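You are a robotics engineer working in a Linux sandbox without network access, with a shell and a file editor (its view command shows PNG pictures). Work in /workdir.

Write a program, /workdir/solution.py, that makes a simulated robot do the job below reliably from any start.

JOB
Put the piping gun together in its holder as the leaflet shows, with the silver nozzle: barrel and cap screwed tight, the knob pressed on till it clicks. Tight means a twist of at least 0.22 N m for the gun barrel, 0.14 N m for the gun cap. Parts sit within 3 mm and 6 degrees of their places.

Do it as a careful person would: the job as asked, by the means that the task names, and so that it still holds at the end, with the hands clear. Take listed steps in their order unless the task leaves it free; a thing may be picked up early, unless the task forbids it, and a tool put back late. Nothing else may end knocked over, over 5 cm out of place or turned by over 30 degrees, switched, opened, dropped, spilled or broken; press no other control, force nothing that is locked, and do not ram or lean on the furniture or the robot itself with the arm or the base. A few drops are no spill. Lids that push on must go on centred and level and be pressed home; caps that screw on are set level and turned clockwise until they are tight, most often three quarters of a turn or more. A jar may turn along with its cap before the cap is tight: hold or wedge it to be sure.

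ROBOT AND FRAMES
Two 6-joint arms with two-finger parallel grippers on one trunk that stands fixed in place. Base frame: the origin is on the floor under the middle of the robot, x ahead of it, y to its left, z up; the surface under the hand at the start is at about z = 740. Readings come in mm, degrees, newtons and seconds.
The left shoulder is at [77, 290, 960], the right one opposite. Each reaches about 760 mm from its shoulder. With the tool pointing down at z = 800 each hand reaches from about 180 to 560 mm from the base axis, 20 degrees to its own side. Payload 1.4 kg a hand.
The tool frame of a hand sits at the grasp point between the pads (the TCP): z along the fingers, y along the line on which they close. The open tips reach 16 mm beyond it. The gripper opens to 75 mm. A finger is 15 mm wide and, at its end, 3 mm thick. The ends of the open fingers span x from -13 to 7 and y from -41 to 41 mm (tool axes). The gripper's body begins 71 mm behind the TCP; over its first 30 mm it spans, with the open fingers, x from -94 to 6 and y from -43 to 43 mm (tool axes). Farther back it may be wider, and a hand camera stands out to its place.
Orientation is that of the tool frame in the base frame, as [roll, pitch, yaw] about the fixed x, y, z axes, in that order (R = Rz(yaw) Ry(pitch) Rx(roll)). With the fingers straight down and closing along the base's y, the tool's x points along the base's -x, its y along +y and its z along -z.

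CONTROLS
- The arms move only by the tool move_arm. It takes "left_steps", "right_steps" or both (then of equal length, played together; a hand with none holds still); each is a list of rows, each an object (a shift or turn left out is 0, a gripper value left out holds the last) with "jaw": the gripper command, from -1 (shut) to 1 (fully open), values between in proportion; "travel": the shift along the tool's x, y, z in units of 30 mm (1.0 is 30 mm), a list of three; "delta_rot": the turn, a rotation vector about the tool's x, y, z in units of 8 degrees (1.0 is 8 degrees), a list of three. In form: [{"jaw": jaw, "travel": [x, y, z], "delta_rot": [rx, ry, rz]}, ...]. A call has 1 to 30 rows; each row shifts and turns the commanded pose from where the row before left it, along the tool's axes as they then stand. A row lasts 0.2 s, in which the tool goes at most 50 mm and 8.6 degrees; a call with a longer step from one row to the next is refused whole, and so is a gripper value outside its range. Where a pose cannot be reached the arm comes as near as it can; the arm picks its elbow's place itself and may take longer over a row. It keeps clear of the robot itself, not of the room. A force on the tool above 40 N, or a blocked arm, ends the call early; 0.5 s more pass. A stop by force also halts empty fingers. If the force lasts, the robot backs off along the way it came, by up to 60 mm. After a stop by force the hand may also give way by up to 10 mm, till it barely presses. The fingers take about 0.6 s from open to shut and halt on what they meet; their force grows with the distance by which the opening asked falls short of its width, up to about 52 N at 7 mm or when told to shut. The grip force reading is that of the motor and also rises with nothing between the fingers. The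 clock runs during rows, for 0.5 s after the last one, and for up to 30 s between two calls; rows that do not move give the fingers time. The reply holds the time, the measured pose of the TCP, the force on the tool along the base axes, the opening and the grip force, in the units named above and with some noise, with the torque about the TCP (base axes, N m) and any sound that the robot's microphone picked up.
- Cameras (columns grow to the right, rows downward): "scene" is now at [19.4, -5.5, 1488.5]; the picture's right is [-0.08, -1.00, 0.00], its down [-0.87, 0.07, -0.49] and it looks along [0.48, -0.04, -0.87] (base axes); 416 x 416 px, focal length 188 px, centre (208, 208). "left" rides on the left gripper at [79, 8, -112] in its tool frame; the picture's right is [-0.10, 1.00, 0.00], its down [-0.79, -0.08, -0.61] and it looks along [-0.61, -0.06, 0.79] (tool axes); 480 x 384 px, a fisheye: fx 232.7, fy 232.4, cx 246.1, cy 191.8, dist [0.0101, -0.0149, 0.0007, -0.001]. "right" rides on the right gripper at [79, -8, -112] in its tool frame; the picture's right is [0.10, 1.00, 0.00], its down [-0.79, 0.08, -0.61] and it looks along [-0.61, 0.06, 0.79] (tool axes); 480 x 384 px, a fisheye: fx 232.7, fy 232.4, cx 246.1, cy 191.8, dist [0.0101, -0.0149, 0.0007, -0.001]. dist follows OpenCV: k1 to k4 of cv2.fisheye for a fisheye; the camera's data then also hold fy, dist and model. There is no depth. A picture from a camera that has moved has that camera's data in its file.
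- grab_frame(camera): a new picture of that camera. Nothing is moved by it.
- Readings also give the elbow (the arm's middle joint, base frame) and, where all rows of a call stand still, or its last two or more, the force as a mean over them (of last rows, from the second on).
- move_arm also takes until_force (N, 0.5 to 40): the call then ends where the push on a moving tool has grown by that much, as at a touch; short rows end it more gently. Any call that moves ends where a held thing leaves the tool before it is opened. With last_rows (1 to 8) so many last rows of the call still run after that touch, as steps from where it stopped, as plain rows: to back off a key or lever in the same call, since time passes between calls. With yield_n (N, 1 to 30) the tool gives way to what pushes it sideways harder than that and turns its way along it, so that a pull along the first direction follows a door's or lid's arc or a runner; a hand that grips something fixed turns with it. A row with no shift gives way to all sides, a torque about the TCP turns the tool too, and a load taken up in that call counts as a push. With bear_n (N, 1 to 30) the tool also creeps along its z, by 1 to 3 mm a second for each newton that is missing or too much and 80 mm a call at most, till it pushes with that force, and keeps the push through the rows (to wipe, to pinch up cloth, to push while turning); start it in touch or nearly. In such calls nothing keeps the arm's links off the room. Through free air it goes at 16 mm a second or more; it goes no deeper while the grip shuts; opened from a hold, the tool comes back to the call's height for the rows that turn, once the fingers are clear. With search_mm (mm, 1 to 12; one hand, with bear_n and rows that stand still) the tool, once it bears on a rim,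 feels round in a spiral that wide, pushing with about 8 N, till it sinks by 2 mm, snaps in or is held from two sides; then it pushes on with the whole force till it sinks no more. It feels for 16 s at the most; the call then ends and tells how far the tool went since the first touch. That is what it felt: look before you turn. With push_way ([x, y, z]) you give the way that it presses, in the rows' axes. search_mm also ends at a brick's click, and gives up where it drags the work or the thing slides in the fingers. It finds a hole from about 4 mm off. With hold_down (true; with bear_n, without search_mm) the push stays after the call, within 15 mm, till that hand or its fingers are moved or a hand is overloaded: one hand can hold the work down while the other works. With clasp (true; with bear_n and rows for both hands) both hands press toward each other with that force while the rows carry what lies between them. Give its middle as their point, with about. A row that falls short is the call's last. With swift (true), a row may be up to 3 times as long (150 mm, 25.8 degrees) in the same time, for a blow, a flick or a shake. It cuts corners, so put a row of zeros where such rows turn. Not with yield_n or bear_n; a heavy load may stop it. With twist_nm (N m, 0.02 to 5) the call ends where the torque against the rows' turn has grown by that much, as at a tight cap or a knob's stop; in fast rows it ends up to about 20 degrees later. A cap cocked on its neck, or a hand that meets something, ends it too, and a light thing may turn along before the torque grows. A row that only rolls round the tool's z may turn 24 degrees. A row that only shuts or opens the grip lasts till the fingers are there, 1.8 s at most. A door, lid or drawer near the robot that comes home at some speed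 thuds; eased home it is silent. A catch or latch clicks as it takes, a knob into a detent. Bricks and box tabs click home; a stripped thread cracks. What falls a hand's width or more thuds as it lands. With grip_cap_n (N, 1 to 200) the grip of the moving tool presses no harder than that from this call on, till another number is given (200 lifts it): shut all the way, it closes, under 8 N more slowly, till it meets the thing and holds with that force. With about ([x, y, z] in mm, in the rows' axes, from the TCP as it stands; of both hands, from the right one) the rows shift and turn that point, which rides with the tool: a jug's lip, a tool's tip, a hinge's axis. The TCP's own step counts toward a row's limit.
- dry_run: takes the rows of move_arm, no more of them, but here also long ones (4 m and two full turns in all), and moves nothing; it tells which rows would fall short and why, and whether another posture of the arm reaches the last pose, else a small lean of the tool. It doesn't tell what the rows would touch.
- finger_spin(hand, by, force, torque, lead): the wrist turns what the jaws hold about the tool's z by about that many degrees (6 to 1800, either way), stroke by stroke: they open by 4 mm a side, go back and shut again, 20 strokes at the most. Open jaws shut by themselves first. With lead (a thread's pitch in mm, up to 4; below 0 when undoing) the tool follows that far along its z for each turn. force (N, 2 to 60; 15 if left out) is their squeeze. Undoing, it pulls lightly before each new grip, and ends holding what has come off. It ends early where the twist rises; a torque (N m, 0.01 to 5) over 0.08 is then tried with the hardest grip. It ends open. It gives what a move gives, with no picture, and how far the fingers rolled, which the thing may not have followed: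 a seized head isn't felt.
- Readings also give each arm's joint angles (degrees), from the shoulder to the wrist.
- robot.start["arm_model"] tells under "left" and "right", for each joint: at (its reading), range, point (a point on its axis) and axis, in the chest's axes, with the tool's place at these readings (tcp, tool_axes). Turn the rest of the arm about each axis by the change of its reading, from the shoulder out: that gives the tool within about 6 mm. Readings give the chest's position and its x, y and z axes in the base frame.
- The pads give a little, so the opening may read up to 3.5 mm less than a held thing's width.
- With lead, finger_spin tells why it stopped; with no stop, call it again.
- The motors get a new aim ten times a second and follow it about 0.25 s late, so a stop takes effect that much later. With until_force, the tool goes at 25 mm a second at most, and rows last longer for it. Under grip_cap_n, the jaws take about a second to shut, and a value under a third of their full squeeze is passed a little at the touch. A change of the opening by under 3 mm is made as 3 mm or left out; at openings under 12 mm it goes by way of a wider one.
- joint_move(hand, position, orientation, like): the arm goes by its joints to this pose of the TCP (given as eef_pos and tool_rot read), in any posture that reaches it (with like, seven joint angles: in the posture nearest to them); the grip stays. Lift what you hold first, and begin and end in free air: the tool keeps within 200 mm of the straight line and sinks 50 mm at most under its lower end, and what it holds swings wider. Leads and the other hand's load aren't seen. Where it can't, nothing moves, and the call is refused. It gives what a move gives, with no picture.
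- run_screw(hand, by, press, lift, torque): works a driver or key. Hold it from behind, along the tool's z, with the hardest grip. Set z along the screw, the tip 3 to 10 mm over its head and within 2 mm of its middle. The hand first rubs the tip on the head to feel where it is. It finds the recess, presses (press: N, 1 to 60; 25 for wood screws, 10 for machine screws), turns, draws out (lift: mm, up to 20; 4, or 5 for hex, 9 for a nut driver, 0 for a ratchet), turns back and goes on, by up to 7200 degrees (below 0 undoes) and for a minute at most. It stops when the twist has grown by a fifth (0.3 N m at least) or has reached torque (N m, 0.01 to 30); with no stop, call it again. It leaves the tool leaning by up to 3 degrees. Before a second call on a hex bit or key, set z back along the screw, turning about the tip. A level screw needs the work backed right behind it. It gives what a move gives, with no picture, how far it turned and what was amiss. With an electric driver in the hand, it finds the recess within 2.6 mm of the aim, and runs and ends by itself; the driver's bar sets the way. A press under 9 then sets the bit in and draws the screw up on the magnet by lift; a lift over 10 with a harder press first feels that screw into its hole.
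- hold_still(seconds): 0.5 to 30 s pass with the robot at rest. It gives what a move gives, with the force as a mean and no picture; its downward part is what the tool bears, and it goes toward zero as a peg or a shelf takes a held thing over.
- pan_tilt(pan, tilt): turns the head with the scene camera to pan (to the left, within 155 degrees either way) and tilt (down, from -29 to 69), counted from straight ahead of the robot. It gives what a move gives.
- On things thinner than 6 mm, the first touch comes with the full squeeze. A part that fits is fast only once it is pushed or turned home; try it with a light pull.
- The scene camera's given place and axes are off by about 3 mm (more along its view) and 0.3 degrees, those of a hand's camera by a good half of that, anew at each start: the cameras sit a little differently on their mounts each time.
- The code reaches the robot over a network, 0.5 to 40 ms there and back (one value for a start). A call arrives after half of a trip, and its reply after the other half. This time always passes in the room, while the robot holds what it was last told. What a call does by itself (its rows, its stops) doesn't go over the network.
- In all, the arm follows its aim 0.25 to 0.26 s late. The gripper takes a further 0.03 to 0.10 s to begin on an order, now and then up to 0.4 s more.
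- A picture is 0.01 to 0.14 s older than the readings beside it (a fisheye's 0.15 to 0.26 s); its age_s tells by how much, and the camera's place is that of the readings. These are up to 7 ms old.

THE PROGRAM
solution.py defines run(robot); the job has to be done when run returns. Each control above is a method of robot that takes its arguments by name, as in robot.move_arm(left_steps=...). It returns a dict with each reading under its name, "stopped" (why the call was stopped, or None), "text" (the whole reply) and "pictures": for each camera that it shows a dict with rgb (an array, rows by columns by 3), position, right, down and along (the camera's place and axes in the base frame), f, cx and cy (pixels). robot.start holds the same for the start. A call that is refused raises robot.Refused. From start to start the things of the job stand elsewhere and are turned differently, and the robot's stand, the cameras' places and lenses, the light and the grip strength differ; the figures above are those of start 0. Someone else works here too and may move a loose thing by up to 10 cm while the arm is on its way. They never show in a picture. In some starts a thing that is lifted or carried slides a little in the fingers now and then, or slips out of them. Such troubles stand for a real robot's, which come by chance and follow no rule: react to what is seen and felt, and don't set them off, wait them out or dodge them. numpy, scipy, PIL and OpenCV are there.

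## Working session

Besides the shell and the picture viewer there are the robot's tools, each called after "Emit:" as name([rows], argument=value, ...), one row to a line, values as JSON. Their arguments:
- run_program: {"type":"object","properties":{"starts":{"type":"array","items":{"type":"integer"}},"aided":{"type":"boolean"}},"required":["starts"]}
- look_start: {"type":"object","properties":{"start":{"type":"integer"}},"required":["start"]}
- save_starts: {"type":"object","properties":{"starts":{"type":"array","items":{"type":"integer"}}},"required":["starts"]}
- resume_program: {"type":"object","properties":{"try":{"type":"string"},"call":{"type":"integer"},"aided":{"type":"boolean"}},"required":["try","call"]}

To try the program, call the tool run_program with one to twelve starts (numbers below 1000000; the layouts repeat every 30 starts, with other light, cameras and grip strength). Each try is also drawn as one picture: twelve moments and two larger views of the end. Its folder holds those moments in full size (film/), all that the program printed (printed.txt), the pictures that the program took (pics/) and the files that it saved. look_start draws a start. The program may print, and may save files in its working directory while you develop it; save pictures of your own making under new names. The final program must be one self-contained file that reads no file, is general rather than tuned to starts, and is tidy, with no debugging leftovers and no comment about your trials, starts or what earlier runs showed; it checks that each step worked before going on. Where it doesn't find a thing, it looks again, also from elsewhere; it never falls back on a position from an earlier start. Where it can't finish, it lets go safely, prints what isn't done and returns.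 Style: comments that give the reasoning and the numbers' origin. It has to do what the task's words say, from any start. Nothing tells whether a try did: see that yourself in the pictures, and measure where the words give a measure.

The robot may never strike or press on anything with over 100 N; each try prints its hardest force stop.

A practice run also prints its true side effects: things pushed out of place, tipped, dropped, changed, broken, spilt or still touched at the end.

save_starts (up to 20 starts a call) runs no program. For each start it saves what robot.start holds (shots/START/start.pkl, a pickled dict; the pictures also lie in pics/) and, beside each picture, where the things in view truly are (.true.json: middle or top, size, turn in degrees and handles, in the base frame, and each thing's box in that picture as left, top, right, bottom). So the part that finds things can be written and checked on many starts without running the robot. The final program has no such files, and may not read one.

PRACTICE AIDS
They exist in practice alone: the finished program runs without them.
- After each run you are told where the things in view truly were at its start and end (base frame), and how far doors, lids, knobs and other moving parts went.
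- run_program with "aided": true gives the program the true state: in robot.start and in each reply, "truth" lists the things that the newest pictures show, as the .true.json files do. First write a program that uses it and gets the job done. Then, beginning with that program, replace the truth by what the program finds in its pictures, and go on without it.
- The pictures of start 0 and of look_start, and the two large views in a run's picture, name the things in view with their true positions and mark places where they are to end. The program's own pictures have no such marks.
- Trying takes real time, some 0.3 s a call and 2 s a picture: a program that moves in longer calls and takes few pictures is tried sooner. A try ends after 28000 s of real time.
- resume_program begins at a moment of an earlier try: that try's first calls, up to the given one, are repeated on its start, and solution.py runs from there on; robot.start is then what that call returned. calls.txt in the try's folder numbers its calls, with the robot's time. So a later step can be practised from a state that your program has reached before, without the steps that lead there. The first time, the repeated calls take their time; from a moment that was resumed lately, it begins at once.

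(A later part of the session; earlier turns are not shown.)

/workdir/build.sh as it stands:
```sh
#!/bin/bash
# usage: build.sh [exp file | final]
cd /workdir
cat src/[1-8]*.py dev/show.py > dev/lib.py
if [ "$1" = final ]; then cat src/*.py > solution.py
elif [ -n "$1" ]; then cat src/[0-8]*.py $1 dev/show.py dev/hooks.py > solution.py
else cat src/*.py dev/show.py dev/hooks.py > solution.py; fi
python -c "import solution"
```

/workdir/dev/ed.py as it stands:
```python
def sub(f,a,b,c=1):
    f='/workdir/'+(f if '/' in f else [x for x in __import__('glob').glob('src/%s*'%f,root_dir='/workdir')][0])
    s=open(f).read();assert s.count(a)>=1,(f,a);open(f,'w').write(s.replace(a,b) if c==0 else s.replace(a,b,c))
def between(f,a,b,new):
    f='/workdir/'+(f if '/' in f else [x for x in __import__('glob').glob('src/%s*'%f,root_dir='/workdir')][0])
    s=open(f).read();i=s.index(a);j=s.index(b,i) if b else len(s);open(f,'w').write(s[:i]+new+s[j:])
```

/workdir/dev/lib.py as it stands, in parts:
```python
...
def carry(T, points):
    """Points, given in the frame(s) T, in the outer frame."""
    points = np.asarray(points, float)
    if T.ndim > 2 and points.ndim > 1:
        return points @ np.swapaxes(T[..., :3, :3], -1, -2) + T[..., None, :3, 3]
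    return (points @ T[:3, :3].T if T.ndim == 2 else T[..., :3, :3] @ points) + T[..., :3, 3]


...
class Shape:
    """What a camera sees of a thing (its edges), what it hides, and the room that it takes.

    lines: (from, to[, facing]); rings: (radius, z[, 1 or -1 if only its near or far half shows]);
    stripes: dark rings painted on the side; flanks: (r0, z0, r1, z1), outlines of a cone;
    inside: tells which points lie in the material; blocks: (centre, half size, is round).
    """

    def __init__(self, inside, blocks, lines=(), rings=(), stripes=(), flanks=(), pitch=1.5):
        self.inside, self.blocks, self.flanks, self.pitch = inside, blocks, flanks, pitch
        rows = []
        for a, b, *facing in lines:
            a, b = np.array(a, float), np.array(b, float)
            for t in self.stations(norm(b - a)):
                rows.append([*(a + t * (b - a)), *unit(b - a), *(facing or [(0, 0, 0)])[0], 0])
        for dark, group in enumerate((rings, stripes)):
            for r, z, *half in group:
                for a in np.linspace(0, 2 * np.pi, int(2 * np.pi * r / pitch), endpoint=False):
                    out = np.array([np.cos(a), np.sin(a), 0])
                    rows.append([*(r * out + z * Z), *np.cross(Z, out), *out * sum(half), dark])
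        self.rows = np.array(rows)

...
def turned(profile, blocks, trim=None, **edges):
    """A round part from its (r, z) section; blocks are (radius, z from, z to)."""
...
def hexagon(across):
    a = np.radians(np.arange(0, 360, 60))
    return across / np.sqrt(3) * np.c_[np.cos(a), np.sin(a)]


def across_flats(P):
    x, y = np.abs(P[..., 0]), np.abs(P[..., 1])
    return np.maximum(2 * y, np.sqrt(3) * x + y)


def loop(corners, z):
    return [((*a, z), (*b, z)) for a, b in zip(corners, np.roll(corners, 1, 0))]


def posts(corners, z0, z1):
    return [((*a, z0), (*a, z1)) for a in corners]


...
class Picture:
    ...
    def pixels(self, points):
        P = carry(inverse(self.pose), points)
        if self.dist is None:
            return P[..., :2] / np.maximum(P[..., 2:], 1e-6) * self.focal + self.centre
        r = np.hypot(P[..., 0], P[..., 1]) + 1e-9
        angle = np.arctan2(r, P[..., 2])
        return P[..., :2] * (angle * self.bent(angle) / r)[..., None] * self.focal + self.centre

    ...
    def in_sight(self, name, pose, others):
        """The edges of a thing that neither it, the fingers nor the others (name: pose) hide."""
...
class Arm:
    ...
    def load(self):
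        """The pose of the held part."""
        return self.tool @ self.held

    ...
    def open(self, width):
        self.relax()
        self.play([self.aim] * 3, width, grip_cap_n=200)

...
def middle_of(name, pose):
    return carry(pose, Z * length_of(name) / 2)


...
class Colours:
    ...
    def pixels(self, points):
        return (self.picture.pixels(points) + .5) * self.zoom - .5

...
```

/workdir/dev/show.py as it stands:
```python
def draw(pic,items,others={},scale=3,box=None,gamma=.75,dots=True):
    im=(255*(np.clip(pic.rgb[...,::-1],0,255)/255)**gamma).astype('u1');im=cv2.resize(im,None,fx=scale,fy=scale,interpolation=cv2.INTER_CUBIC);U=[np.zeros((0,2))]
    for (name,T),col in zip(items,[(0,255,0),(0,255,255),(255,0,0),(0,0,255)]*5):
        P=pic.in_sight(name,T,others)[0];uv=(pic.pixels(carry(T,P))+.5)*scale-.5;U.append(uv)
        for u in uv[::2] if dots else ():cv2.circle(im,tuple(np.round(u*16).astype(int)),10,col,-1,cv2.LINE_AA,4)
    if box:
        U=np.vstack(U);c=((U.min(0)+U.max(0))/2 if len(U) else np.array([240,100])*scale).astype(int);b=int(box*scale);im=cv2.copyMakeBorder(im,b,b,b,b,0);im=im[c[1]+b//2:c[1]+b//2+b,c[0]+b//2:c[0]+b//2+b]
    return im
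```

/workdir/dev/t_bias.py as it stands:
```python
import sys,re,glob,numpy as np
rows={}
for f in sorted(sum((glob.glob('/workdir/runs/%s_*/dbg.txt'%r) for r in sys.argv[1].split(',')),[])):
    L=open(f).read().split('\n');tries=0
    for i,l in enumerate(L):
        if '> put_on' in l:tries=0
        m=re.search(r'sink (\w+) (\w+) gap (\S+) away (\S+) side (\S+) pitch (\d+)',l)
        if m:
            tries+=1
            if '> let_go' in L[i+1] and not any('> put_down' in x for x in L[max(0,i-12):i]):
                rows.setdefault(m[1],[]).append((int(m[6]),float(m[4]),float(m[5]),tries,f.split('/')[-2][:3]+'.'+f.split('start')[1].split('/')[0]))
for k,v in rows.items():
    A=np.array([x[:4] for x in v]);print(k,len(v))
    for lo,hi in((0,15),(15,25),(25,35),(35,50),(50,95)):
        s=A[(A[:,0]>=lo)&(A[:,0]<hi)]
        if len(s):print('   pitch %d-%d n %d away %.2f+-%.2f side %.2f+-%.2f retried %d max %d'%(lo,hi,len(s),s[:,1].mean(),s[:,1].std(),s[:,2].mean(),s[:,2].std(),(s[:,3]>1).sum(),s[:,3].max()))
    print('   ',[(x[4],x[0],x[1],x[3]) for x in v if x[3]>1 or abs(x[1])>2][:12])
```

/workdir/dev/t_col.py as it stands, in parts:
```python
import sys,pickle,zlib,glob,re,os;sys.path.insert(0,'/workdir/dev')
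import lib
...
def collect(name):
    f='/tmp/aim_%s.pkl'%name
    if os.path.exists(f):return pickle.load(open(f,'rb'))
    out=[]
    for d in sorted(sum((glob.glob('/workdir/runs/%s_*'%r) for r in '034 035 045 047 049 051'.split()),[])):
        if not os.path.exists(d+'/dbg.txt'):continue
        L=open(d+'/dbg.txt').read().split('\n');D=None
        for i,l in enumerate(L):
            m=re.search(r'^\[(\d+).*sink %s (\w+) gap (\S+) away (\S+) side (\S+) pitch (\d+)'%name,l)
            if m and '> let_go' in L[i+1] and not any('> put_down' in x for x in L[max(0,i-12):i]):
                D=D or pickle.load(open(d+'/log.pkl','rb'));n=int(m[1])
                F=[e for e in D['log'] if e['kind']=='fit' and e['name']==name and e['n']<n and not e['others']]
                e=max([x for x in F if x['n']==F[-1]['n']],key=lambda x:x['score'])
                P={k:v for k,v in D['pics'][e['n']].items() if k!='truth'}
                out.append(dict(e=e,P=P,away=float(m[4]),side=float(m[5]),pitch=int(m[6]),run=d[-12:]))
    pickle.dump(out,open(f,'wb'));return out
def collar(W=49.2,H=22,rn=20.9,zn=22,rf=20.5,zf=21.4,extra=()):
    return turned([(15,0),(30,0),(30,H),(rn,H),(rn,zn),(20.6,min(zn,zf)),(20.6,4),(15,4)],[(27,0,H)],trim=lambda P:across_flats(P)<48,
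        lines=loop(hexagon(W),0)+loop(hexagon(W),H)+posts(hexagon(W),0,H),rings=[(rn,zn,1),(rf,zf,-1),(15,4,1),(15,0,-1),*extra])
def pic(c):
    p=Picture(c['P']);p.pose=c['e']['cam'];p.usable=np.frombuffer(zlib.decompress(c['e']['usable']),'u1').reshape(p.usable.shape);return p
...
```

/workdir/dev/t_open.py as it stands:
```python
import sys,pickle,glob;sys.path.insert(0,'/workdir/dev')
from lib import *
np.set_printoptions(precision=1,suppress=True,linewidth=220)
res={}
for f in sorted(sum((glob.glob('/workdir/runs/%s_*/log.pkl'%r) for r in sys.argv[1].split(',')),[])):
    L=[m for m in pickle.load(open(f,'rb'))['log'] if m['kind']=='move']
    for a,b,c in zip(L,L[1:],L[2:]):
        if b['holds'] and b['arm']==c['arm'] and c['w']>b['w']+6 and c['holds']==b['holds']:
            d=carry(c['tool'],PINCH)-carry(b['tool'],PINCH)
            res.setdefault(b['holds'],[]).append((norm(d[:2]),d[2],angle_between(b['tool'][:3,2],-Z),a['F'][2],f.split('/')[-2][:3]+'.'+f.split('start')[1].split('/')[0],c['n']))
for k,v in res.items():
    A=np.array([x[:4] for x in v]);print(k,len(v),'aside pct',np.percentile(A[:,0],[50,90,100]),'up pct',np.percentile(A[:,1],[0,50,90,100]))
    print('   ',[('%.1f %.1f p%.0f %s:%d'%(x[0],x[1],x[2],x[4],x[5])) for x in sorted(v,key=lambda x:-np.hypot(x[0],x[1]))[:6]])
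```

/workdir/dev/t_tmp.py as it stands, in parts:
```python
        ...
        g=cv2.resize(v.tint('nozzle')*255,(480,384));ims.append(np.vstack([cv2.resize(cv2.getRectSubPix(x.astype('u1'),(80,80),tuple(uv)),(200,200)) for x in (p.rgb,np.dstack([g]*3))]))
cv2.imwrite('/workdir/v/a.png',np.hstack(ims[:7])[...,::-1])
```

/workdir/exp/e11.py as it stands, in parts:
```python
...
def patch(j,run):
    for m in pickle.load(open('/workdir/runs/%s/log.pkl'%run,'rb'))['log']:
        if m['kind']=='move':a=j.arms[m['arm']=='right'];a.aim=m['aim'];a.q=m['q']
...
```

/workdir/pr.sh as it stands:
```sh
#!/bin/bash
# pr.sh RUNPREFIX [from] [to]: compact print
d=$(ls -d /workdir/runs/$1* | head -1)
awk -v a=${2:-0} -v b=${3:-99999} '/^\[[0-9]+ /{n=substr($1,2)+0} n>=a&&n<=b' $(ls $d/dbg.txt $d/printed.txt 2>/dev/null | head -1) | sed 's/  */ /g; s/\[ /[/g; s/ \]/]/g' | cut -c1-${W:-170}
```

Emit:
run_program(starts=[351,356,315,321,306,314,346,345], aided=true)

```text
start 351: the program ran to its end; ended at 197 s after 129 calls; force stops 0; side effects: none; picture: runs/055_start351/film.png
truly, at the start (base frame, mm): gun collar middle [622.0, 167.0, 752.0], turned 36.0 degrees; round nozzle middle [487.0, -204.0, 757.0], turned -123.0 degrees; gun plunger middle [520.0, -101.0, 807.0], turned 21.0 degrees; dose sleeve middle [402.0, -189.0, 751.0], turned -59.0 degrees; gun barrel middle [510.0, -1.0, 760.0], turned -87.0 degrees; gun cap middle [274.0, -120.0, 749.0], turned 177.0 degrees; gun knob middle [346.0, -253.0, 752.0], turned -67.0 degrees; thumb nut middle [330.0, 475.0, 748.0], turned -90.0 degrees; mill crank middle [340.0, 390.0, 749.0], turned 0.0 degrees; thumb nut middle [330.0, 535.0, 748.0], turned -90.0 degrees; long shaft roller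 middle [453.0, 432.0, 770.0], turned 16.0 degrees; roller rest middle [495.0, 455.0, 747.0], turned -90.0 degrees; short shaft roller middle [537.0, 455.0, 770.0], turned 1.0 degrees; star nozzle middle [425.0, 54.0, 762.0], turned -90.0 degrees; leaflet middle [696.0, -211.0, 873.0], turned -94.0 degrees; nozzle block middle [425.0, 90.0, 750.0], turned -90.0 degrees
truly, at the end (base frame, mm): gun collar middle [435.0, -100.0, 802.0], turned -30.0 degrees; round nozzle middle [435.0, -100.0, 778.0], turned -103.0 degrees; gun plunger middle [520.0, -101.0, 807.0], turned 21.0 degrees; dose sleeve middle [402.0, -189.0, 751.0], turned -59.0 degrees; gun barrel middle [510.0, -1.0, 760.0], turned -87.0 degrees; gun cap middle [274.0, -120.0, 749.0], turned 177.0 degrees; gun knob middle [346.0, -253.0, 752.0], turned -67.0 degrees; star nozzle middle [425.0, 54.0, 762.0], turned -90.0 degrees; nozzle block middle [425.0, 90.0, 750.0], turned -90.0 degrees; thumb nut middle [330.0, 535.0, 748.0], turned -90.0 degrees; thumb nut middle [330.0, 475.0, 748.0], turned -90.0 degrees; leaflet middle [696.0, -211.0, 873.0], turned -94.0 degrees; mill crank middle [340.0, 390.0, 749.0], turned 0.0 degrees; long shaft roller middle [453.0, 432.0, 770.0], turned 16.0 degrees; roller rest middle [495.0, 455.0, 747.0], turned -90.0 degrees; short shaft roller middle [537.0, 455.0, 770.0], turned 1.0 degrees

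start 356: the program ran to its end; ended at 249 s after 176 calls; force stops 0; side effects: none; picture: runs/055_start356/film.png
truly, at the start (base frame, mm): gun collar middle [643.0, 148.0, 752.0], turned -5.0 degrees; round nozzle middle [280.0, 181.0, 757.0], turned 162.0 degrees; gun plunger middle [529.0, -128.0, 807.0], turned 102.0 degrees; dose sleeve middle [361.0, -155.0, 751.0], turned -57.0 degrees; gun barrel middle [576.0, 50.0, 760.0], turned -85.0 degrees; gun cap middle [267.0, -258.0, 749.0], turned 107.0 degrees; gun knob middle [271.0, -9.0, 752.0], turned 20.0 degrees; star nozzle middle [425.0, 104.0, 762.0], turned -90.0 degrees; nozzle block middle [425.0, 140.0, 750.0], turned -90.0 degrees; mill crank middle [340.0, 440.0, 749.0], turned 0.0 degrees; long shaft roller middle [453.0, 482.0, 770.0], turned 16.0 degrees; thumb nut middle [330.0, 525.0, 748.0], turned -90.0 degrees; leaflet middle [741.0, -159.0, 873.0], turned -87.0 degrees
truly, at the end (base frame, mm): gun collar middle [435.0, -50.0, 802.0], turned -30.0 degrees; round nozzle middle [435.0, -50.0, 778.0], turned 180.0 degrees; gun plunger middle [529.0, -128.0, 807.0], turned 102.0 degrees; dose sleeve middle [361.0, -155.0, 751.0], turned -57.0 degrees; gun barrel middle [576.0, 50.0, 760.0], turned -85.0 degrees; gun cap middle [267.0, -258.0, 749.0], turned 107.0 degrees; gun knob middle [271.0, -9.0, 752.0], turned 20.0 degrees; star nozzle middle [425.0, 104.0, 762.0], turned -90.0 degrees; nozzle block middle [425.0, 140.0, 750.0], turned -90.0 degrees; leaflet middle [741.0, -159.0, 873.0], turned -87.0 degrees

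start 315: the program ran to its end; ended at 204 s after 129 calls; force stops 0; side effects: none; picture: runs/055_start315/film.png
truly, at the start (base frame, mm): gun collar middle [551.0, 130.0, 752.0], turned -82.0 degrees; round nozzle middle [265.0, 169.0, 757.0], turned 120.0 degrees; gun plunger middle [310.0, -233.0, 807.0], turned 127.0 degrees; dose sleeve middle [406.0, -80.0, 751.0], turned -153.0 degrees; gun barrel middle [302.0, 1.0, 760.0], turned 103.0 degrees; gun cap middle [420.0, -167.0, 749.0], turned -13.0 degrees; gun knob middle [574.0, 49.0, 752.0], turned -155.0 degrees; star nozzle middle [425.0, 154.0, 762.0], turned -90.0 degrees; nozzle block middle [425.0, 190.0, 750.0], turned -90.0 degrees
truly, at the end (base frame, mm): gun collar middle [435.0, 0.0, 802.0], turned -150.0 degrees; round nozzle middle [435.0, 0.0, 778.0], turned 150.0 degrees; gun plunger middle [310.0, -233.0, 807.0], turned 127.0 degrees; dose sleeve middle [406.0, -80.0, 751.0], turned -153.0 degrees; gun barrel middle [302.0, 1.0, 760.0], turned 103.0 degrees; gun cap middle [420.0, -167.0, 749.0], turned -13.0 degrees; gun knob middle [574.0, 49.0, 752.0], turned -155.0 degrees; star nozzle middle [425.0, 154.0, 762.0], turned -90.0 degrees; nozzle block middle [425.0, 190.0, 750.0], turned -90.0 degrees; leaflet middle [748.0, -42.0, 873.0], turned -92.0 degrees

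start 321: the program ran to its end; ended at 215 s after 143 calls; force stops 0; side effects: none; picture: runs/055_start321/film.png
truly, at the start (base frame, mm): gun collar middle [622.0, 167.0, 752.0], turned 36.0 degrees; round nozzle middle [487.0, -204.0, 757.0], turned -123.0 degrees; gun plunger middle [520.0, -101.0, 807.0], turned 21.0 degrees; dose sleeve middle [402.0, -189.0, 751.0], turned -59.0 degrees; gun barrel middle [510.0, -1.0, 760.0], turned -87.0 degrees; gun cap middle [274.0, -120.0, 749.0], turned 177.0 degrees; gun knob middle [347.0, -253.0, 752.0], turned -67.0 degrees; thumb nut middle [330.0, 475.0, 748.0], turned -90.0 degrees; mill crank middle [340.0, 390.0, 749.0], turned 0.0 degrees; thumb nut middle [330.0, 535.0, 748.0], turned -90.0 degrees; long shaft roller middle [453.0, 432.0, 770.0], turned 16.0 degrees; roller rest middle [495.0, 455.0, 747.0], turned -90.0 degrees; star nozzle middle [425.0, 54.0, 762.0], turned -90.0 degrees; short shaft roller middle [537.0, 455.0, 770.0], turned 1.0 degrees; nozzle block middle [425.0, 90.0, 750.0], turned -90.0 degrees; leaflet middle [696.0, -210.0, 873.0], turned -94.0 degrees
truly, at the end (base frame, mm): gun collar middle [435.0, -100.0, 802.0], turned -30.0 degrees; round nozzle middle [435.0, -100.0, 778.0], turned -93.0 degrees; gun plunger middle [520.0, -101.0, 807.0], turned 21.0 degrees; dose sleeve middle [402.0, -189.0, 751.0], turned -59.0 degrees; gun barrel middle [510.0, -1.0, 760.0], turned -87.0 degrees; gun cap middle [274.0, -120.0, 749.0], turned 177.0 degrees; gun knob middle [347.0, -253.0, 752.0], turned -67.0 degrees; star nozzle middle [425.0, 54.0, 762.0], turned -90.0 degrees; nozzle block middle [425.0, 90.0, 750.0], turned -90.0 degrees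; thumb nut middle [330.0, 535.0, 748.0], turned -90.0 degrees; thumb nut middle [330.0, 475.0, 748.0], turned -90.0 degrees; leaflet middle [696.0, -210.0, 873.0], turned -94.0 degrees; mill crank middle [340.0, 390.0, 749.0], turned 0.0 degrees; long shaft roller middle [453.0, 432.0, 770.0], turned 16.0 degrees; roller rest middle [495.0, 455.0, 747.0], turned -90.0 degrees; short shaft roller middle [537.0, 455.0, 770.0], turned 1.0 degrees

start 306: the program ran to its end; ended at 195 s after 125 calls; force stops 0; side effects: none; picture: runs/055_start306/film.png
truly, at the start (base frame, mm): gun collar middle [259.0, 166.0, 752.0], turned -59.0 degrees; round nozzle middle [587.0, 93.0, 757.0], turned 11.0 degrees; gun plunger middle [295.0, -152.0, 807.0], turned 18.0 degrees; dose sleeve middle [408.0, -85.0, 751.0], turned -145.0 degrees; gun barrel middle [565.0, -38.0, 760.0], turned 59.0 degrees; gun cap middle [526.0, -134.0, 749.0], turned 13.0 degrees; gun knob middle [261.0, 25.0, 752.0], turned 96.0 degrees; mill crank middle [340.0, 490.0, 749.0], turned 0.0 degrees; thumb nut middle [330.0, 575.0, 748.0], turned -90.0 degrees; thumb nut middle [330.0, 635.0, 748.0], turned -90.0 degrees; long shaft roller middle [453.0, 532.0, 770.0], turned 16.0 degrees; star nozzle middle [425.0, 154.0, 762.0], turned -90.0 degrees; roller rest middle [495.0, 555.0, 747.0], turned -90.0 degrees; short shaft roller middle [537.0, 555.0, 770.0], turned 1.0 degrees; nozzle block middle [425.0, 190.0, 750.0], turned -90.0 degrees
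truly, at the end (base frame, mm): gun collar middle [434.0, 0.0, 802.0], turned -30.0 degrees; round nozzle middle [434.0, 0.0, 778.0], turned -18.0 degrees; gun plunger middle [295.0, -152.0, 807.0], turned 18.0 degrees; dose sleeve middle [408.0, -85.0, 751.0], turned -145.0 degrees; gun barrel middle [565.0, -38.0, 760.0], turned 59.0 degrees; gun cap middle [526.0, -134.0, 749.0], turned 13.0 degrees; gun knob middle [261.0, 25.0, 752.0], turned 96.0 degrees; star nozzle middle [425.0, 154.0, 762.0], turned -90.0 degrees; nozzle block middle [425.0, 190.0, 750.0], turned -90.0 degrees; leaflet middle [762.0, -43.0, 873.0], turned -91.0 degrees

start 314: the program ran to its end; ended at 217 s after 138 calls; force stops 0; side effects: none; picture: runs/055_start314/film.png
truly, at the start (base frame, mm): gun collar middle [530.0, 132.0, 752.0], turned 42.0 degrees; round nozzle middle [282.0, 131.0, 757.0], turned -57.0 degrees; gun plunger middle [435.0, -183.0, 807.0], turned 116.0 degrees; dose sleeve middle [386.0, -16.0, 751.0], turned 99.0 degrees; gun barrel middle [260.0, 242.0, 760.0], turned 146.0 degrees; gun cap middle [518.0, 5.0, 749.0], turned 81.0 degrees; gun knob middle [310.0, -145.0, 752.0], turned -140.0 degrees; star nozzle middle [425.0, 254.0, 762.0], turned -90.0 degrees; nozzle block middle [425.0, 290.0, 750.0], turned -90.0 degrees
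truly, at the end (base frame, mm): gun collar middle [436.0, 100.0, 802.0], turned 30.0 degrees; round nozzle middle [435.0, 101.0, 778.0], turned -28.0 degrees; gun plunger middle [435.0, -183.0, 807.0], turned 116.0 degrees; dose sleeve middle [386.0, -16.0, 751.0], turned 99.0 degrees; gun barrel middle [260.0, 242.0, 760.0], turned 146.0 degrees; gun cap middle [518.0, 5.0, 749.0], turned 81.0 degrees; gun knob middle [310.0, -145.0, 752.0], turned -140.0 degrees; star nozzle middle [425.0, 254.0, 762.0], turned -90.0 degrees; nozzle block middle [425.0, 290.0, 750.0], turned -90.0 degrees; leaflet middle [725.0, 22.0, 873.0], turned -103.0 degrees
56 Trouble: the collar is no longer there.

start 346: the program ran to its end; ended at 186 s after 125 calls; force stops 0; side effects: none; picture: runs/055_start346/film.png
truly, at the start (base frame, mm): gun collar middle [571.0, 221.0, 752.0], turned -131.0 degrees; round nozzle middle [382.0, 175.0, 757.0], turned -63.0 degrees; gun plunger middle [663.0, 114.0, 807.0], turned 175.0 degrees; dose sleeve middle [461.0, -185.0, 751.0], turned -73.0 degrees; gun barrel middle [599.0, 382.0, 760.0], turned -143.0 degrees; gun cap middle [516.0, -58.0, 749.0], turned 26.0 degrees; gun knob middle [300.0, -84.0, 752.0], turned -160.0 degrees; star nozzle middle [475.0, 254.0, 762.0], turned -90.0 degrees; nozzle block middle [475.0, 290.0, 750.0], turned -90.0 degrees
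truly, at the end (base frame, mm): gun collar middle [485.0, 101.0, 802.0], turned -90.0 degrees; round nozzle middle [486.0, 100.0, 778.0], turned -73.0 degrees; gun plunger middle [663.0, 114.0, 807.0], turned 175.0 degrees; dose sleeve middle [461.0, -185.0, 751.0], turned -73.0 degrees; gun barrel middle [599.0, 382.0, 760.0], turned -143.0 degrees; gun cap middle [516.0, -58.0, 749.0], turned 26.0 degrees; gun knob middle [300.0, -84.0, 752.0], turned -160.0 degrees; star nozzle middle [475.0, 254.0, 762.0], turned -90.0 degrees; nozzle block middle [475.0, 290.0, 750.0], turned -90.0 degrees; leaflet middle [814.0, 57.0, 873.0], turned -92.0 degrees

start 345: the program ran to its end; ended at 205 s after 127 calls; force stops 0; side effects: none; picture: runs/055_start345/film.png
truly, at the start (base frame, mm): gun collar middle [551.0, 130.0, 752.0], turned -82.0 degrees; round nozzle middle [265.0, 169.0, 757.0], turned 120.0 degrees; gun plunger middle [310.0, -233.0, 807.0], turned 127.0 degrees; dose sleeve middle [406.0, -80.0, 751.0], turned -153.0 degrees; gun barrel middle [302.0, 1.0, 760.0], turned 103.0 degrees; gun cap middle [420.0, -166.0, 749.0], turned -13.0 degrees; gun knob middle [574.0, 49.0, 752.0], turned -155.0 degrees; star nozzle middle [425.0, 154.0, 762.0], turned -90.0 degrees; nozzle block middle [425.0, 190.0, 750.0], turned -90.0 degrees
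truly, at the end (base frame, mm): gun collar middle [435.0, 0.0, 802.0], turned -150.0 degrees; round nozzle middle [435.0, 0.0, 778.0], turned 150.0 degrees; gun plunger middle [310.0, -233.0, 807.0], turned 127.0 degrees; dose sleeve middle [406.0, -80.0, 751.0], turned -153.0 degrees; gun barrel middle [302.0, 1.0, 760.0], turned 103.0 degrees; gun cap middle [420.0, -166.0, 749.0], turned -13.0 degrees; gun knob middle [574.0, 49.0, 752.0], turned -155.0 degrees; star nozzle middle [425.0, 154.0, 762.0], turned -90.0 degrees; nozzle block middle [425.0, 190.0, 750.0], turned -90.0 degrees; leaflet middle [748.0, -42.0, 873.0], turned -92.0 degrees
```

```bash
cd /workdir; python dev/t_open.py 055; python dev/t_bias.py 055; for d in runs/055_*; do grep -B3 'let_go' $d/dbg.txt | grep '\. nozzle' | tail -1 | cut -c1-110; grep -A12 'confirm nozzle' $d/dbg.txt | grep -E 'fit nozzle|< confirm' | cut -c1-20,60-140 | sed 's/  */ /g'; done
```

```text
collar 8 aside pct [0.5 1.4 2.4] up pct [-0.2  0.1  0.2  0.3]
    ['2.4 0.3 p31 055.315:90', '1.0 0.1 p20 055.306:89', '0.5 -0.2 p31 055.351:91', '0.5 -0.0 p40 055.356:137', '0.5 0.0 p31 055.321:89', '0.2 0.0 p41 055.314:103']
nozzle 8 aside pct [0.1 0.2 0.3] up pct [-0.2  0.   0.4  0.8]
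    ['0.1 0.8 p33 055.306:122', '0.3 -0.1 p20 055.321:140', '0.0 0.3 p20 055.356:173', '0.2 -0.2 p20 055.346:122', '0.1 0.0 p21 055.345:124', '0.1 0.0 p30 055.351:126']
collar 8
   pitch 15-25 n 2 away -0.18+-0.34 side -0.28+-0.12 retried 0 max 1
   pitch 25-35 n 4 away -1.01+-0.36 side 0.07+-0.34 retried 0 max 1
   pitch 35-50 n 2 away -2.14+-0.45 side 0.90+-0.03 retried 1 max 6
    [('055.356', 40, -2.59, 6)]
[120 191]    . nozzle [-0.6  0.2 57.5] tilt [ 0.  -0.1] spin -29.2 lead [-1.2 -1.9 -3.3] F [-0.5, 0.8, 0.2] Mz
[125 195] fit nozz5 0. ] mid [433.8 4.2 777.5] tilt 0.3 [434.0, 0.0, 778.0] yaw -18.0 tilt 0
[125 195] < confirm 
[133 212]    . nozzle [ 0.6 -0.4 55.1] tilt [-0.2  0.1] spin 29.4 lead [-0.2  1.9 -3.8] F [0.7, -0.3, 0.7] Mz 
[138 217] fit nozz2 -0. ] mid [430.4 101.2 777.2] tilt 0.2 [435.0, 101.0, 778.0] yaw -28.0 tilt 0
[138 217] < confirm 
[124 200]    . nozzle [-0.4  0.7 54.6] tilt [ 0.2 -0.1] spin 30.1 lead [-2.1 -1.8 -2.4] F [-0.2, -0.1, 0.6] Mz
[129 204] fit nozz6 0. ] mid [434.1 1.3 778.7] tilt 0.2 [435.0, 0.0, 778.0] yaw 150.0 tilt 0
[129 204] < confirm 
[138 210]    . nozzle [ 0.7 -0.2 56.1] tilt [ 0.  -0.1] spin 29.7 lead [ 0.3 -1.2 -1.9] F [0.0, 0.7, 0.2] Mz -
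[143 215] fit nozz2 -0. ] mid [437.2 -97.6 778.1] tilt 0.2 [435.0, -100.0, 778.0] yaw -93.0 tilt 0
[143 215] < confirm 
[122 200]    . nozzle [ 0.2 -0.2 55.1] tilt [-0.2  0.1] spin 29.9 lead [-1.4 -0.8 -3.7] F [0.6, 1.1, 0.9] Mz -
[127 205] fit nozz5 0. ] mid [435.7 4.1 778.4] tilt 0.2 [435.0, 0.0, 778.0] yaw 150.0 tilt 0
[127 205] < confirm 
[120 181]    . nozzle [ 0.5  0.1 53.7] tilt [-0.3  0.2] spin -9.5 lead [-1.7  0.1 -4. ] F [-1.1, 0.4, 0.4] Mz 
[125 186] fit nozz3 0. ] mid [488.9 101.1 778.3] tilt 0.2 [486.0, 100.0, 778.0] yaw -73.0 tilt 0
[125 186] < confirm 
[124 192]    . nozzle [-0.5 -0.2 57.6] tilt [0.6 0.3] spin 19.6 lead [0.2 2.3 0.9] F [-1.1, -0.2, 0.4] Mz 0.02
[129 197] fit nozz5 -0. ] mid [433.6 -96.5 777.8] tilt 0.3 [435.0, -100.0, 778.0] yaw -103.0 tilt 
[129 197] < confirm 
[171 244]    . nozzle [-0.5 -0.  53.5] tilt [ 0.3 -0. ] spin 19.8 lead [-0.9 -0.6 -0.1] F [1.6, -1.3, -1.8] Mz
[176 249] fit nozz9 0. ] mid [438.1 -51.9 778.5] tilt 0.2 [435.0, -50.0, 778.0] yaw 180.0 tilt 0
[176 249] < confirm 
```

```bash
cd /workdir && W=150 ./pr.sh 055_start356 50 140 | grep -E 'put_on|fit collar|sink|confirm|recogn' | cut -c1-135 | awk '{k=$1; if(k!=p||$3!="fit")print; p=k}' | head -32; cat > /tmp/ov.py <<'E'
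import sys,pickle,zlib;sys.path.insert(0,'/workdir/dev')
from lib import *
ims=[];name=sys.argv[1]
for a in sys.argv[2:]:
  r,ns=a.split(':');D=pickle.load(open('/workdir/runs/%s/log.pkl'%r.replace('.','_start'),'rb'))
  for n in map(int,ns.split(',')):
    f=max([f for f in D['log'] if f['kind']=='fit' and f['n']==n and f['name']==name],key=lambda f:f['score'])
    p=Picture(D['pics'][n]);p.pose=f['cam'];p.usable=np.frombuffer(zlib.decompress(f['usable']),'u1').reshape(p.usable.shape)
    c=p.pixels(middle_of(name,f['pose']));z=5;o=np.round(c-(52,42)).astype(int)
    im=cv2.resize((255*(p.rgb[o[1]:o[1]+84,o[0]:o[0]+104]/255)**.7).astype('u1'),None,fx=z,fy=z,interpolation=cv2.INTER_CUBIC)[...,::-1].copy()
    for pose,col in((f['pose'],(0,255,0)),(f['guess'],(0,255,255))):
        P,_,_=p.in_sight(name,pose,{})
        for uv in p.pixels(carry(pose,P)):cv2.circle(im,tuple(np.round((uv-o+.5)*z-.5).astype(int)),1,col,-1)
    ims.append(im)
cv2.imwrite('/workdir/v/a.png',np.hstack(ims))
E
```

```text
[52 116] recognise collar [647. 146.7 749.7] tilt 0 head -127 truth [643.0, 148.0, 752.0] yaw -5.0 tilt 0
[55 120] fit collar 0.76 d [0.72 -0.07 -0.61 -0.14 -0.1 0.55] mid [647.7 146.9 749.1] tilt 0.2 [643.0, 148.0, 752.0] yaw -5.0 tilt 0
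[58 122] fit collar 0.77 d [-0.34 -0.5 0.07 0.02 0.04 -0.28] mid [647.6 146.3 749.2] tilt 0.2 [643.0, 148.0, 752.0] yaw -5.0 tilt 0
[63 128] fit collar 0.70 d [-1.97 1.76 0.55 0.71 0.7 0.02] mid [642. 147.2 788.2] tilt 1.9 [639.0, 149.0, 790.0] yaw -5.0 tilt 1
[63 128] > put_on left
[67 135] fit collar 0.65 d [-2.77 3.22 1.14 1.35 0.59 0.03] mid [439. -49.5 825.7] tilt 0.6 [437.0, -49.0, 826.0] yaw -30.0 tilt 1
[70 137] fit collar 0.69 d [-2.31 4.65 1.51 1.64 0.34 -0.14] mid [440.1 -49.2 820.9] tilt 0.8 [437.0, -50.0, 821.0] yaw -29.0 tilt 1
[82 145] sink collar left gap 7.67 away -0.77 side 1.71 pitch 41 Fz 5.90
[91 156] sink collar left gap 6.96 away -1.04 side 1.60 pitch 42 Fz 9.80
[99 166] sink collar left gap 6.94 away -1.43 side 1.55 pitch 41 Fz 6.70
[104 169] fit collar 0.66 d [-2.38 3. 1.09 1.21 0.71 0.12] mid [437.6 -50.9 811.4] tilt 1.2 [435.0, -50.0, 812.0] yaw -29.0 tilt 1
[107 171] fit collar 0.69 d [-2.45 3.26 1.18 1.28 0.62 0.02] mid [438.1 -50.9 813.] tilt 0.8 [435.0, -50.0, 814.0] yaw -30.0 tilt 1
[120 181] sink collar left gap 6.43 away -0.31 side 1.05 pitch 41 Fz 8.50
[128 190] sink collar left gap 6.41 away -1.04 side 1.49 pitch 42 Fz 5.70
[135 200] sink collar left gap -2.08 away -2.59 side 0.87 pitch 40 Fz 7.60
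[138 203] > confirm collar 53.50 left
[140 204] fit collar 0.67 d [0.3 -0. -0.16 0.71 0.09 -0.57] mid [438.5 -52. 800.8] tilt 0.7 [436.0, -50.0, 802.0] yaw -30.0 tilt 0
[140 204] < confirm True
```

```bash
cd /workdir && python /tmp/ov.py collar 055.356:58,63,107
```

```text
(no output)
```

View /workdir/v/a.png

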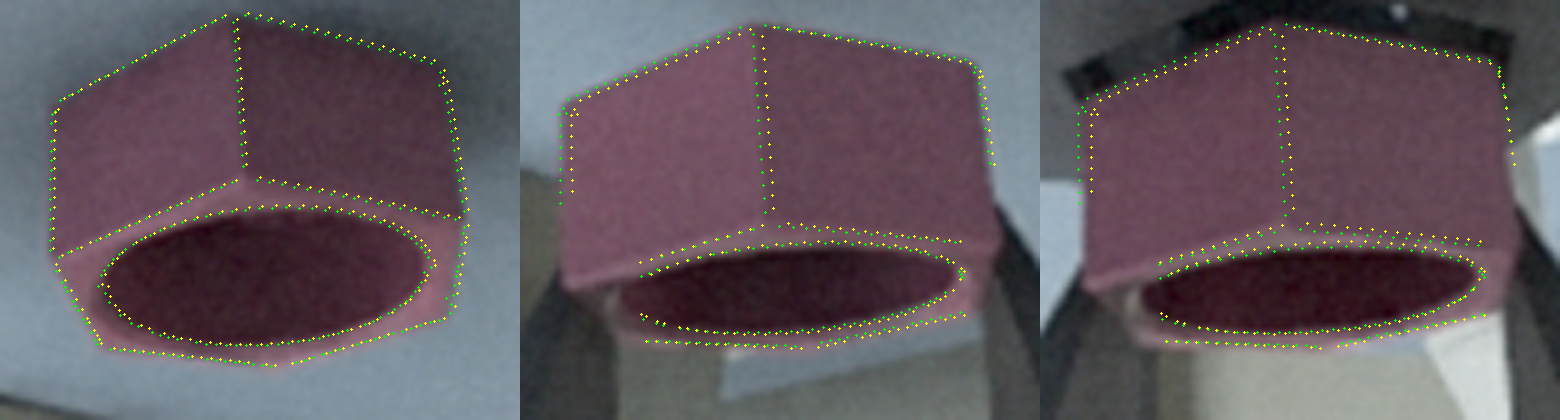

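```bash
cd /workdir && PYTHONPATH=dev python - <<'E'
from ed import *
sub('30','''    lines: (from, to[, facing]); rings: (radius, z[, 1 or -1 if only its near or far half shows]);
    stripes: dark rings painted on the side; flanks: (r0, z0, r1, z1), outlines of a cone;
    inside: tells which points lie in the material; blocks: (centre, half size, is round).
''','''    lines: (from, to[, facing]); rings: (radius, z[, facing outward[, facing up]]); an edge shows only
    from the side that it faces. stripes: dark rings painted on the side; flanks: (r0, z0, r1, z1),
    outlines of a cone; inside: tells which points lie in the material; blocks: (centre, half size,
    is round).
''')
sub('30','''            for r, z, *half in group:
                for a in''','''            for r, z, *facing in group:
                outward, up, *_ = *facing, 0, 0
                for a in''')
sub('30','''*np.cross(Z, out), *out * sum(half), dark])''','''*np.cross(Z, out), *(outward * out + up * Z), dark])''')
E
./build.sh; python - <<'E'
s=open('/workdir/dev/t_col.py').read()
s=s.replace("'034 035 045 047 049 051'","'034 035 045 047 049 051 055'")
s=s.replace("def pic(c):","""def collar(W=49.2,H=23.5,r1=22.4,r2=20.6,c=1.5,k=1):
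    return turned([(15,0),(30,0),(30,H),(r1,H),(r2,H-c),(r2,4),(15,4)],[(27,0,H)],trim=lambda P:across_flats(P)<48,
        lines=loop(hexagon(W),0)+loop(hexagon(W),H)+posts(hexagon(W),0,H),rings=[(r1,H,1,-k*(r1-r2)/c),(r2,H-c,-1,k*(r1-r2)/c),(15,4,1),(15,0,-1)])
def pic(c):""")
open('/workdir/dev/t_col.py','w').write(s)
E
rm /tmp/aim_collar.pkl; python dev/t_col.py "[dict(H=H,r1=r1,r2=r2,c=c) for H in (23,23.4,23.8) for r1,r2,c in ((21.6,20.5,1.1),(22.1,20.5,1.1),(22.1,20.5,1.6),(22.5,20.5,1.3))]" | sed "s/'//g"
```

```text
{H: 23, r1: 21.6, r2: 20.5, c: 1.1} score 0.695 dz -1.11 rms 0.97 | 0.54+-0.54(9) 0.43+-0.55(30) -0.67+-0.77(16) -0.33+-1.86(6) [[61.0, 3.0], [49.0, 0.9], [73.0, -2.1], [40.0, -0.1], [40.0, -1.5], [40.0, -2.2]]
{H: 23, r1: 22.1, r2: 20.5, c: 1.1} score 0.696 dz -1.03 rms 1.13 | 0.55+-0.54(9) 0.43+-0.57(30) -1.17+-0.80(16) -0.53+-1.95(6) [[61.0, 3.0], [49.0, 0.9], [73.0, -2.1], [40.0, -0.6], [40.0, -2.0], [40.0, -2.5]]
{H: 23, r1: 22.1, r2: 20.5, c: 1.6} score 0.611 dz -0.70 rms 1.16 | 0.54+-0.58(9) -0.18+-0.54(30) -1.36+-0.69(16) -0.74+-2.11(6) [[61.0, 3.0], [49.0, 1.0], [73.0, -2.1], [40.0, -0.9], [40.0, -2.4], [40.0, -3.0]]
{H: 23, r1: 22.5, r2: 20.5, c: 1.3} score 0.673 dz -0.82 rms 1.28 | 0.51+-0.59(9) 0.21+-0.60(30) -1.63+-0.74(16) -0.77+-2.12(6) [[61.0, 3.1], [49.0, 0.9], [73.0, -2.1], [40.0, -1.0], [40.0, -2.5], [40.0, -3.0]]
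{H: 23.4, r1: 21.6, r2: 20.5, c: 1.1} score 0.690 dz -1.81 rms 1.22 | 0.82+-0.50(9) 1.05+-0.63(30) 0.12+-0.69(16) 0.94+-2.06(6) [[61.0, 5.2], [49.0, 0.9], [73.0, -0.4], [40.0, 1.2], [40.0, -0.5], [40.0, -0.8]]
{H: 23.4, r1: 22.1, r2: 20.5, c: 1.1} score 0.690 dz -1.73 rms 1.22 | 0.82+-0.50(9) 1.03+-0.63(30) -0.39+-0.62(16) 0.74+-2.11(6) [[61.0, 5.1], [49.0, 0.9], [73.0, -0.4], [40.0, 0.8], [40.0, -0.9], [40.0, -1.1]]
{H: 23.4, r1: 22.1, r2: 20.5, c: 1.6} score 0.616 dz -1.29 rms 0.99 | 0.77+-0.63(9) 0.22+-0.53(30) -0.54+-0.56(16) 0.57+-2.21(6) [[61.0, 5.1], [49.0, 1.0], [73.0, -0.4], [40.0, 0.4], [40.0, -1.2], [40.0, -1.6]]
{H: 23.4, r1: 22.5, r2: 20.5, c: 1.3} score 0.665 dz -1.45 rms 1.13 | 0.77+-0.55(9) 0.65+-0.60(30) -0.78+-0.59(16) 0.54+-2.21(6) [[61.0, 5.1], [49.0, 0.9], [73.0, -0.4], [40.0, 0.4], [40.0, -1.2], [40.0, -1.6]]
{H: 23.8, r1: 21.6, r2: 20.5, c: 1.1} score 0.665 dz -2.33 rms 1.57 | 1.05+-0.48(9) 1.38+-0.83(30) 0.66+-0.51(16) 1.93+-2.10(6) [[61.0, 6.3], [49.0, 1.0], [73.0, 1.1], [40.0, 2.5], [40.0, 0.3], [40.0, 0.3]]
{H: 23.8, r1: 22.1, r2: 20.5, c: 1.1} score 0.672 dz -2.33 rms 1.53 | 1.05+-0.48(9) 1.41+-0.77(30) 0.39+-0.52(16) 1.77+-2.15(6) [[61.0, 6.3], [49.0, 1.0], [73.0, 1.1], [40.0, 2.1], [40.0, 0.1], [40.0, 0.0]]
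{H: 23.8, r1: 22.1, r2: 20.5, c: 1.6} score 0.610 dz -1.93 rms 1.21 | 1.02+-0.60(9) 0.73+-0.60(30) 0.21+-0.45(16) 1.63+-2.22(6) [[61.0, 6.3], [49.0, 1.0], [73.0, 1.1], [40.0, 1.8], [40.0, -0.2], [40.0, -0.3]]
{H: 23.8, r1: 22.5, r2: 20.5, c: 1.3} score 0.651 dz -2.07 rms 1.33 | 1.03+-0.51(9) 1.04+-0.66(30) 0.05+-0.54(16) 1.59+-2.24(6) [[61.0, 6.3], [49.0, 1.0], [73.0, 1.1], [40.0, 1.7], [40.0, -0.2], [40.0, -0.3]]
```

```bash
cd /workdir && sed -i 's/^def pic(c):/def collar(W=49.2,H=22,rn=20.9,zn=None,rf=20.5,zf=21.4):\n    zn=zn or H\n    return turned([(15,0),(30,0),(30,H),(rn,H),(rn,zn),(20.6,min(zn,zf)),(20.6,4),(15,4)],[(27,0,H)],trim=lambda P:across_flats(P)<48,lines=loop(hexagon(W),0)+loop(hexagon(W),H)+posts(hexagon(W),0,H),rings=[(rn,zn,1),(rf,zf,-1),(15,4,1),(15,0,-1)])\ndef pic(c):/' dev/t_col.py && python dev/t_col.py "[dict(H=H,rn=rn,zf=round(H-c,1),W=W) for W in (49.2,49.0) for H in (23.3,23.6) for rn,c in ((22,.7),(22.4,.7),(22.4,1))]" | sed "s/'//g"
```

```text
{H: 23.3, rn: 22, zf: 22.6, W: 49.2} score 0.662 dz -1.47 rms 0.92 | 0.54+-0.59(9) 0.32+-0.55(30) -0.29+-0.66(16) 0.59+-1.98(6) [[61.0, 4.6], [49.0, 0.8], [73.0, -0.8], [40.0, 0.9], [40.0, -0.9], [40.0, -1.1]]
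{H: 23.3, rn: 22.4, zf: 22.6, W: 49.2} score 0.688 dz -1.28 rms 0.94 | 0.41+-0.73(9) -0.07+-0.54(30) -0.65+-0.63(16) 0.47+-2.04(6) [[61.0, 4.6], [49.0, 0.9], [73.0, -0.8], [40.0, 0.6], [40.0, -1.1], [40.0, -1.4]]
{H: 23.3, rn: 22.4, zf: 22.3, W: 49.2} score 0.678 dz -1.09 rms 0.98 | 0.34+-0.76(9) -0.21+-0.53(30) -0.80+-0.61(16) 0.38+-2.08(6) [[61.0, 4.6], [49.0, 0.9], [73.0, -0.8], [40.0, 0.4], [40.0, -1.2], [40.0, -1.5]]
{H: 23.6, rn: 22, zf: 22.9, W: 49.2} score 0.666 dz -1.99 rms 1.15 | 0.73+-0.55(9) 0.76+-0.58(30) 0.33+-0.66(16) 1.41+-2.08(6) [[61.0, 5.8], [49.0, 0.8], [73.0, 0.5], [40.0, 1.8], [40.0, -0.1], [40.0, -0.3]]
{H: 23.6, rn: 22.4, zf: 22.9, W: 49.2} score 0.693 dz -1.80 rms 1.03 | 0.63+-0.67(9) 0.37+-0.56(30) -0.01+-0.63(16) 1.33+-2.13(6) [[61.0, 5.8], [49.0, 0.9], [73.0, 0.5], [40.0, 1.6], [40.0, -0.3], [40.0, -0.5]]
{H: 23.6, rn: 22.4, zf: 22.6, W: 49.2} score 0.684 dz -1.61 rms 1.00 | 0.57+-0.69(9) 0.22+-0.55(30) -0.19+-0.59(16) 1.24+-2.17(6) [[61.0, 5.8], [49.0, 0.9], [73.0, 0.5], [40.0, 1.3], [40.0, -0.5], [40.0, -0.6]]
{H: 23.3, rn: 22, zf: 22.6, W: 49.0} score 0.673 dz -1.24 rms 0.92 | 0.25+-0.63(9) -0.06+-0.55(30) -0.60+-0.66(16) 0.42+-2.01(6) [[61.0, 4.5], [49.0, 0.8], [73.0, -0.9], [40.0, 0.6], [40.0, -1.2], [40.0, -1.3]]
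{H: 23.3, rn: 22.4, zf: 22.6, W: 49.0} score 0.692 dz -1.07 rms 1.03 | 0.14+-0.74(9) -0.37+-0.53(30) -0.94+-0.64(16) 0.29+-2.08(6) [[61.0, 4.5], [49.0, 0.7], [73.0, -0.9], [40.0, 0.4], [40.0, -1.4], [40.0, -1.6]]
{H: 23.3, rn: 22.4, zf: 22.3, W: 49.0} score 0.685 dz -0.89 rms 1.11 | 0.08+-0.77(9) -0.51+-0.53(30) -1.10+-0.63(16) 0.22+-2.14(6) [[61.0, 4.5], [49.0, 0.9], [73.0, -0.9], [40.0, 0.2], [40.0, -1.5], [40.0, -1.8]]
{H: 23.6, rn: 22, zf: 22.9, W: 49.0} score 0.679 dz -1.77 rms 1.00 | 0.47+-0.58(9) 0.39+-0.61(30) 0.07+-0.64(16) 1.17+-2.08(6) [[61.0, 5.5], [49.0, 0.6], [73.0, 0.2], [40.0, 1.6], [40.0, -0.4], [40.0, -0.6]]
{H: 23.6, rn: 22.4, zf: 22.9, W: 49.0} score 0.697 dz -1.61 rms 0.96 | 0.38+-0.67(9) 0.10+-0.55(30) -0.28+-0.63(16) 1.07+-2.14(6) [[61.0, 5.6], [49.0, 0.7], [73.0, 0.2], [40.0, 1.3], [40.0, -0.6], [40.0, -0.8]]
{H: 23.6, rn: 22.4, zf: 22.6, W: 49.0} score 0.689 dz -1.41 rms 0.98 | 0.31+-0.71(9) -0.06+-0.55(30) -0.46+-0.61(16) 1.02+-2.17(6) [[61.0, 5.6], [49.0, 0.8], [73.0, 0.2], [40.0, 1.1], [40.0, -0.8], [40.0, -0.9]]
```

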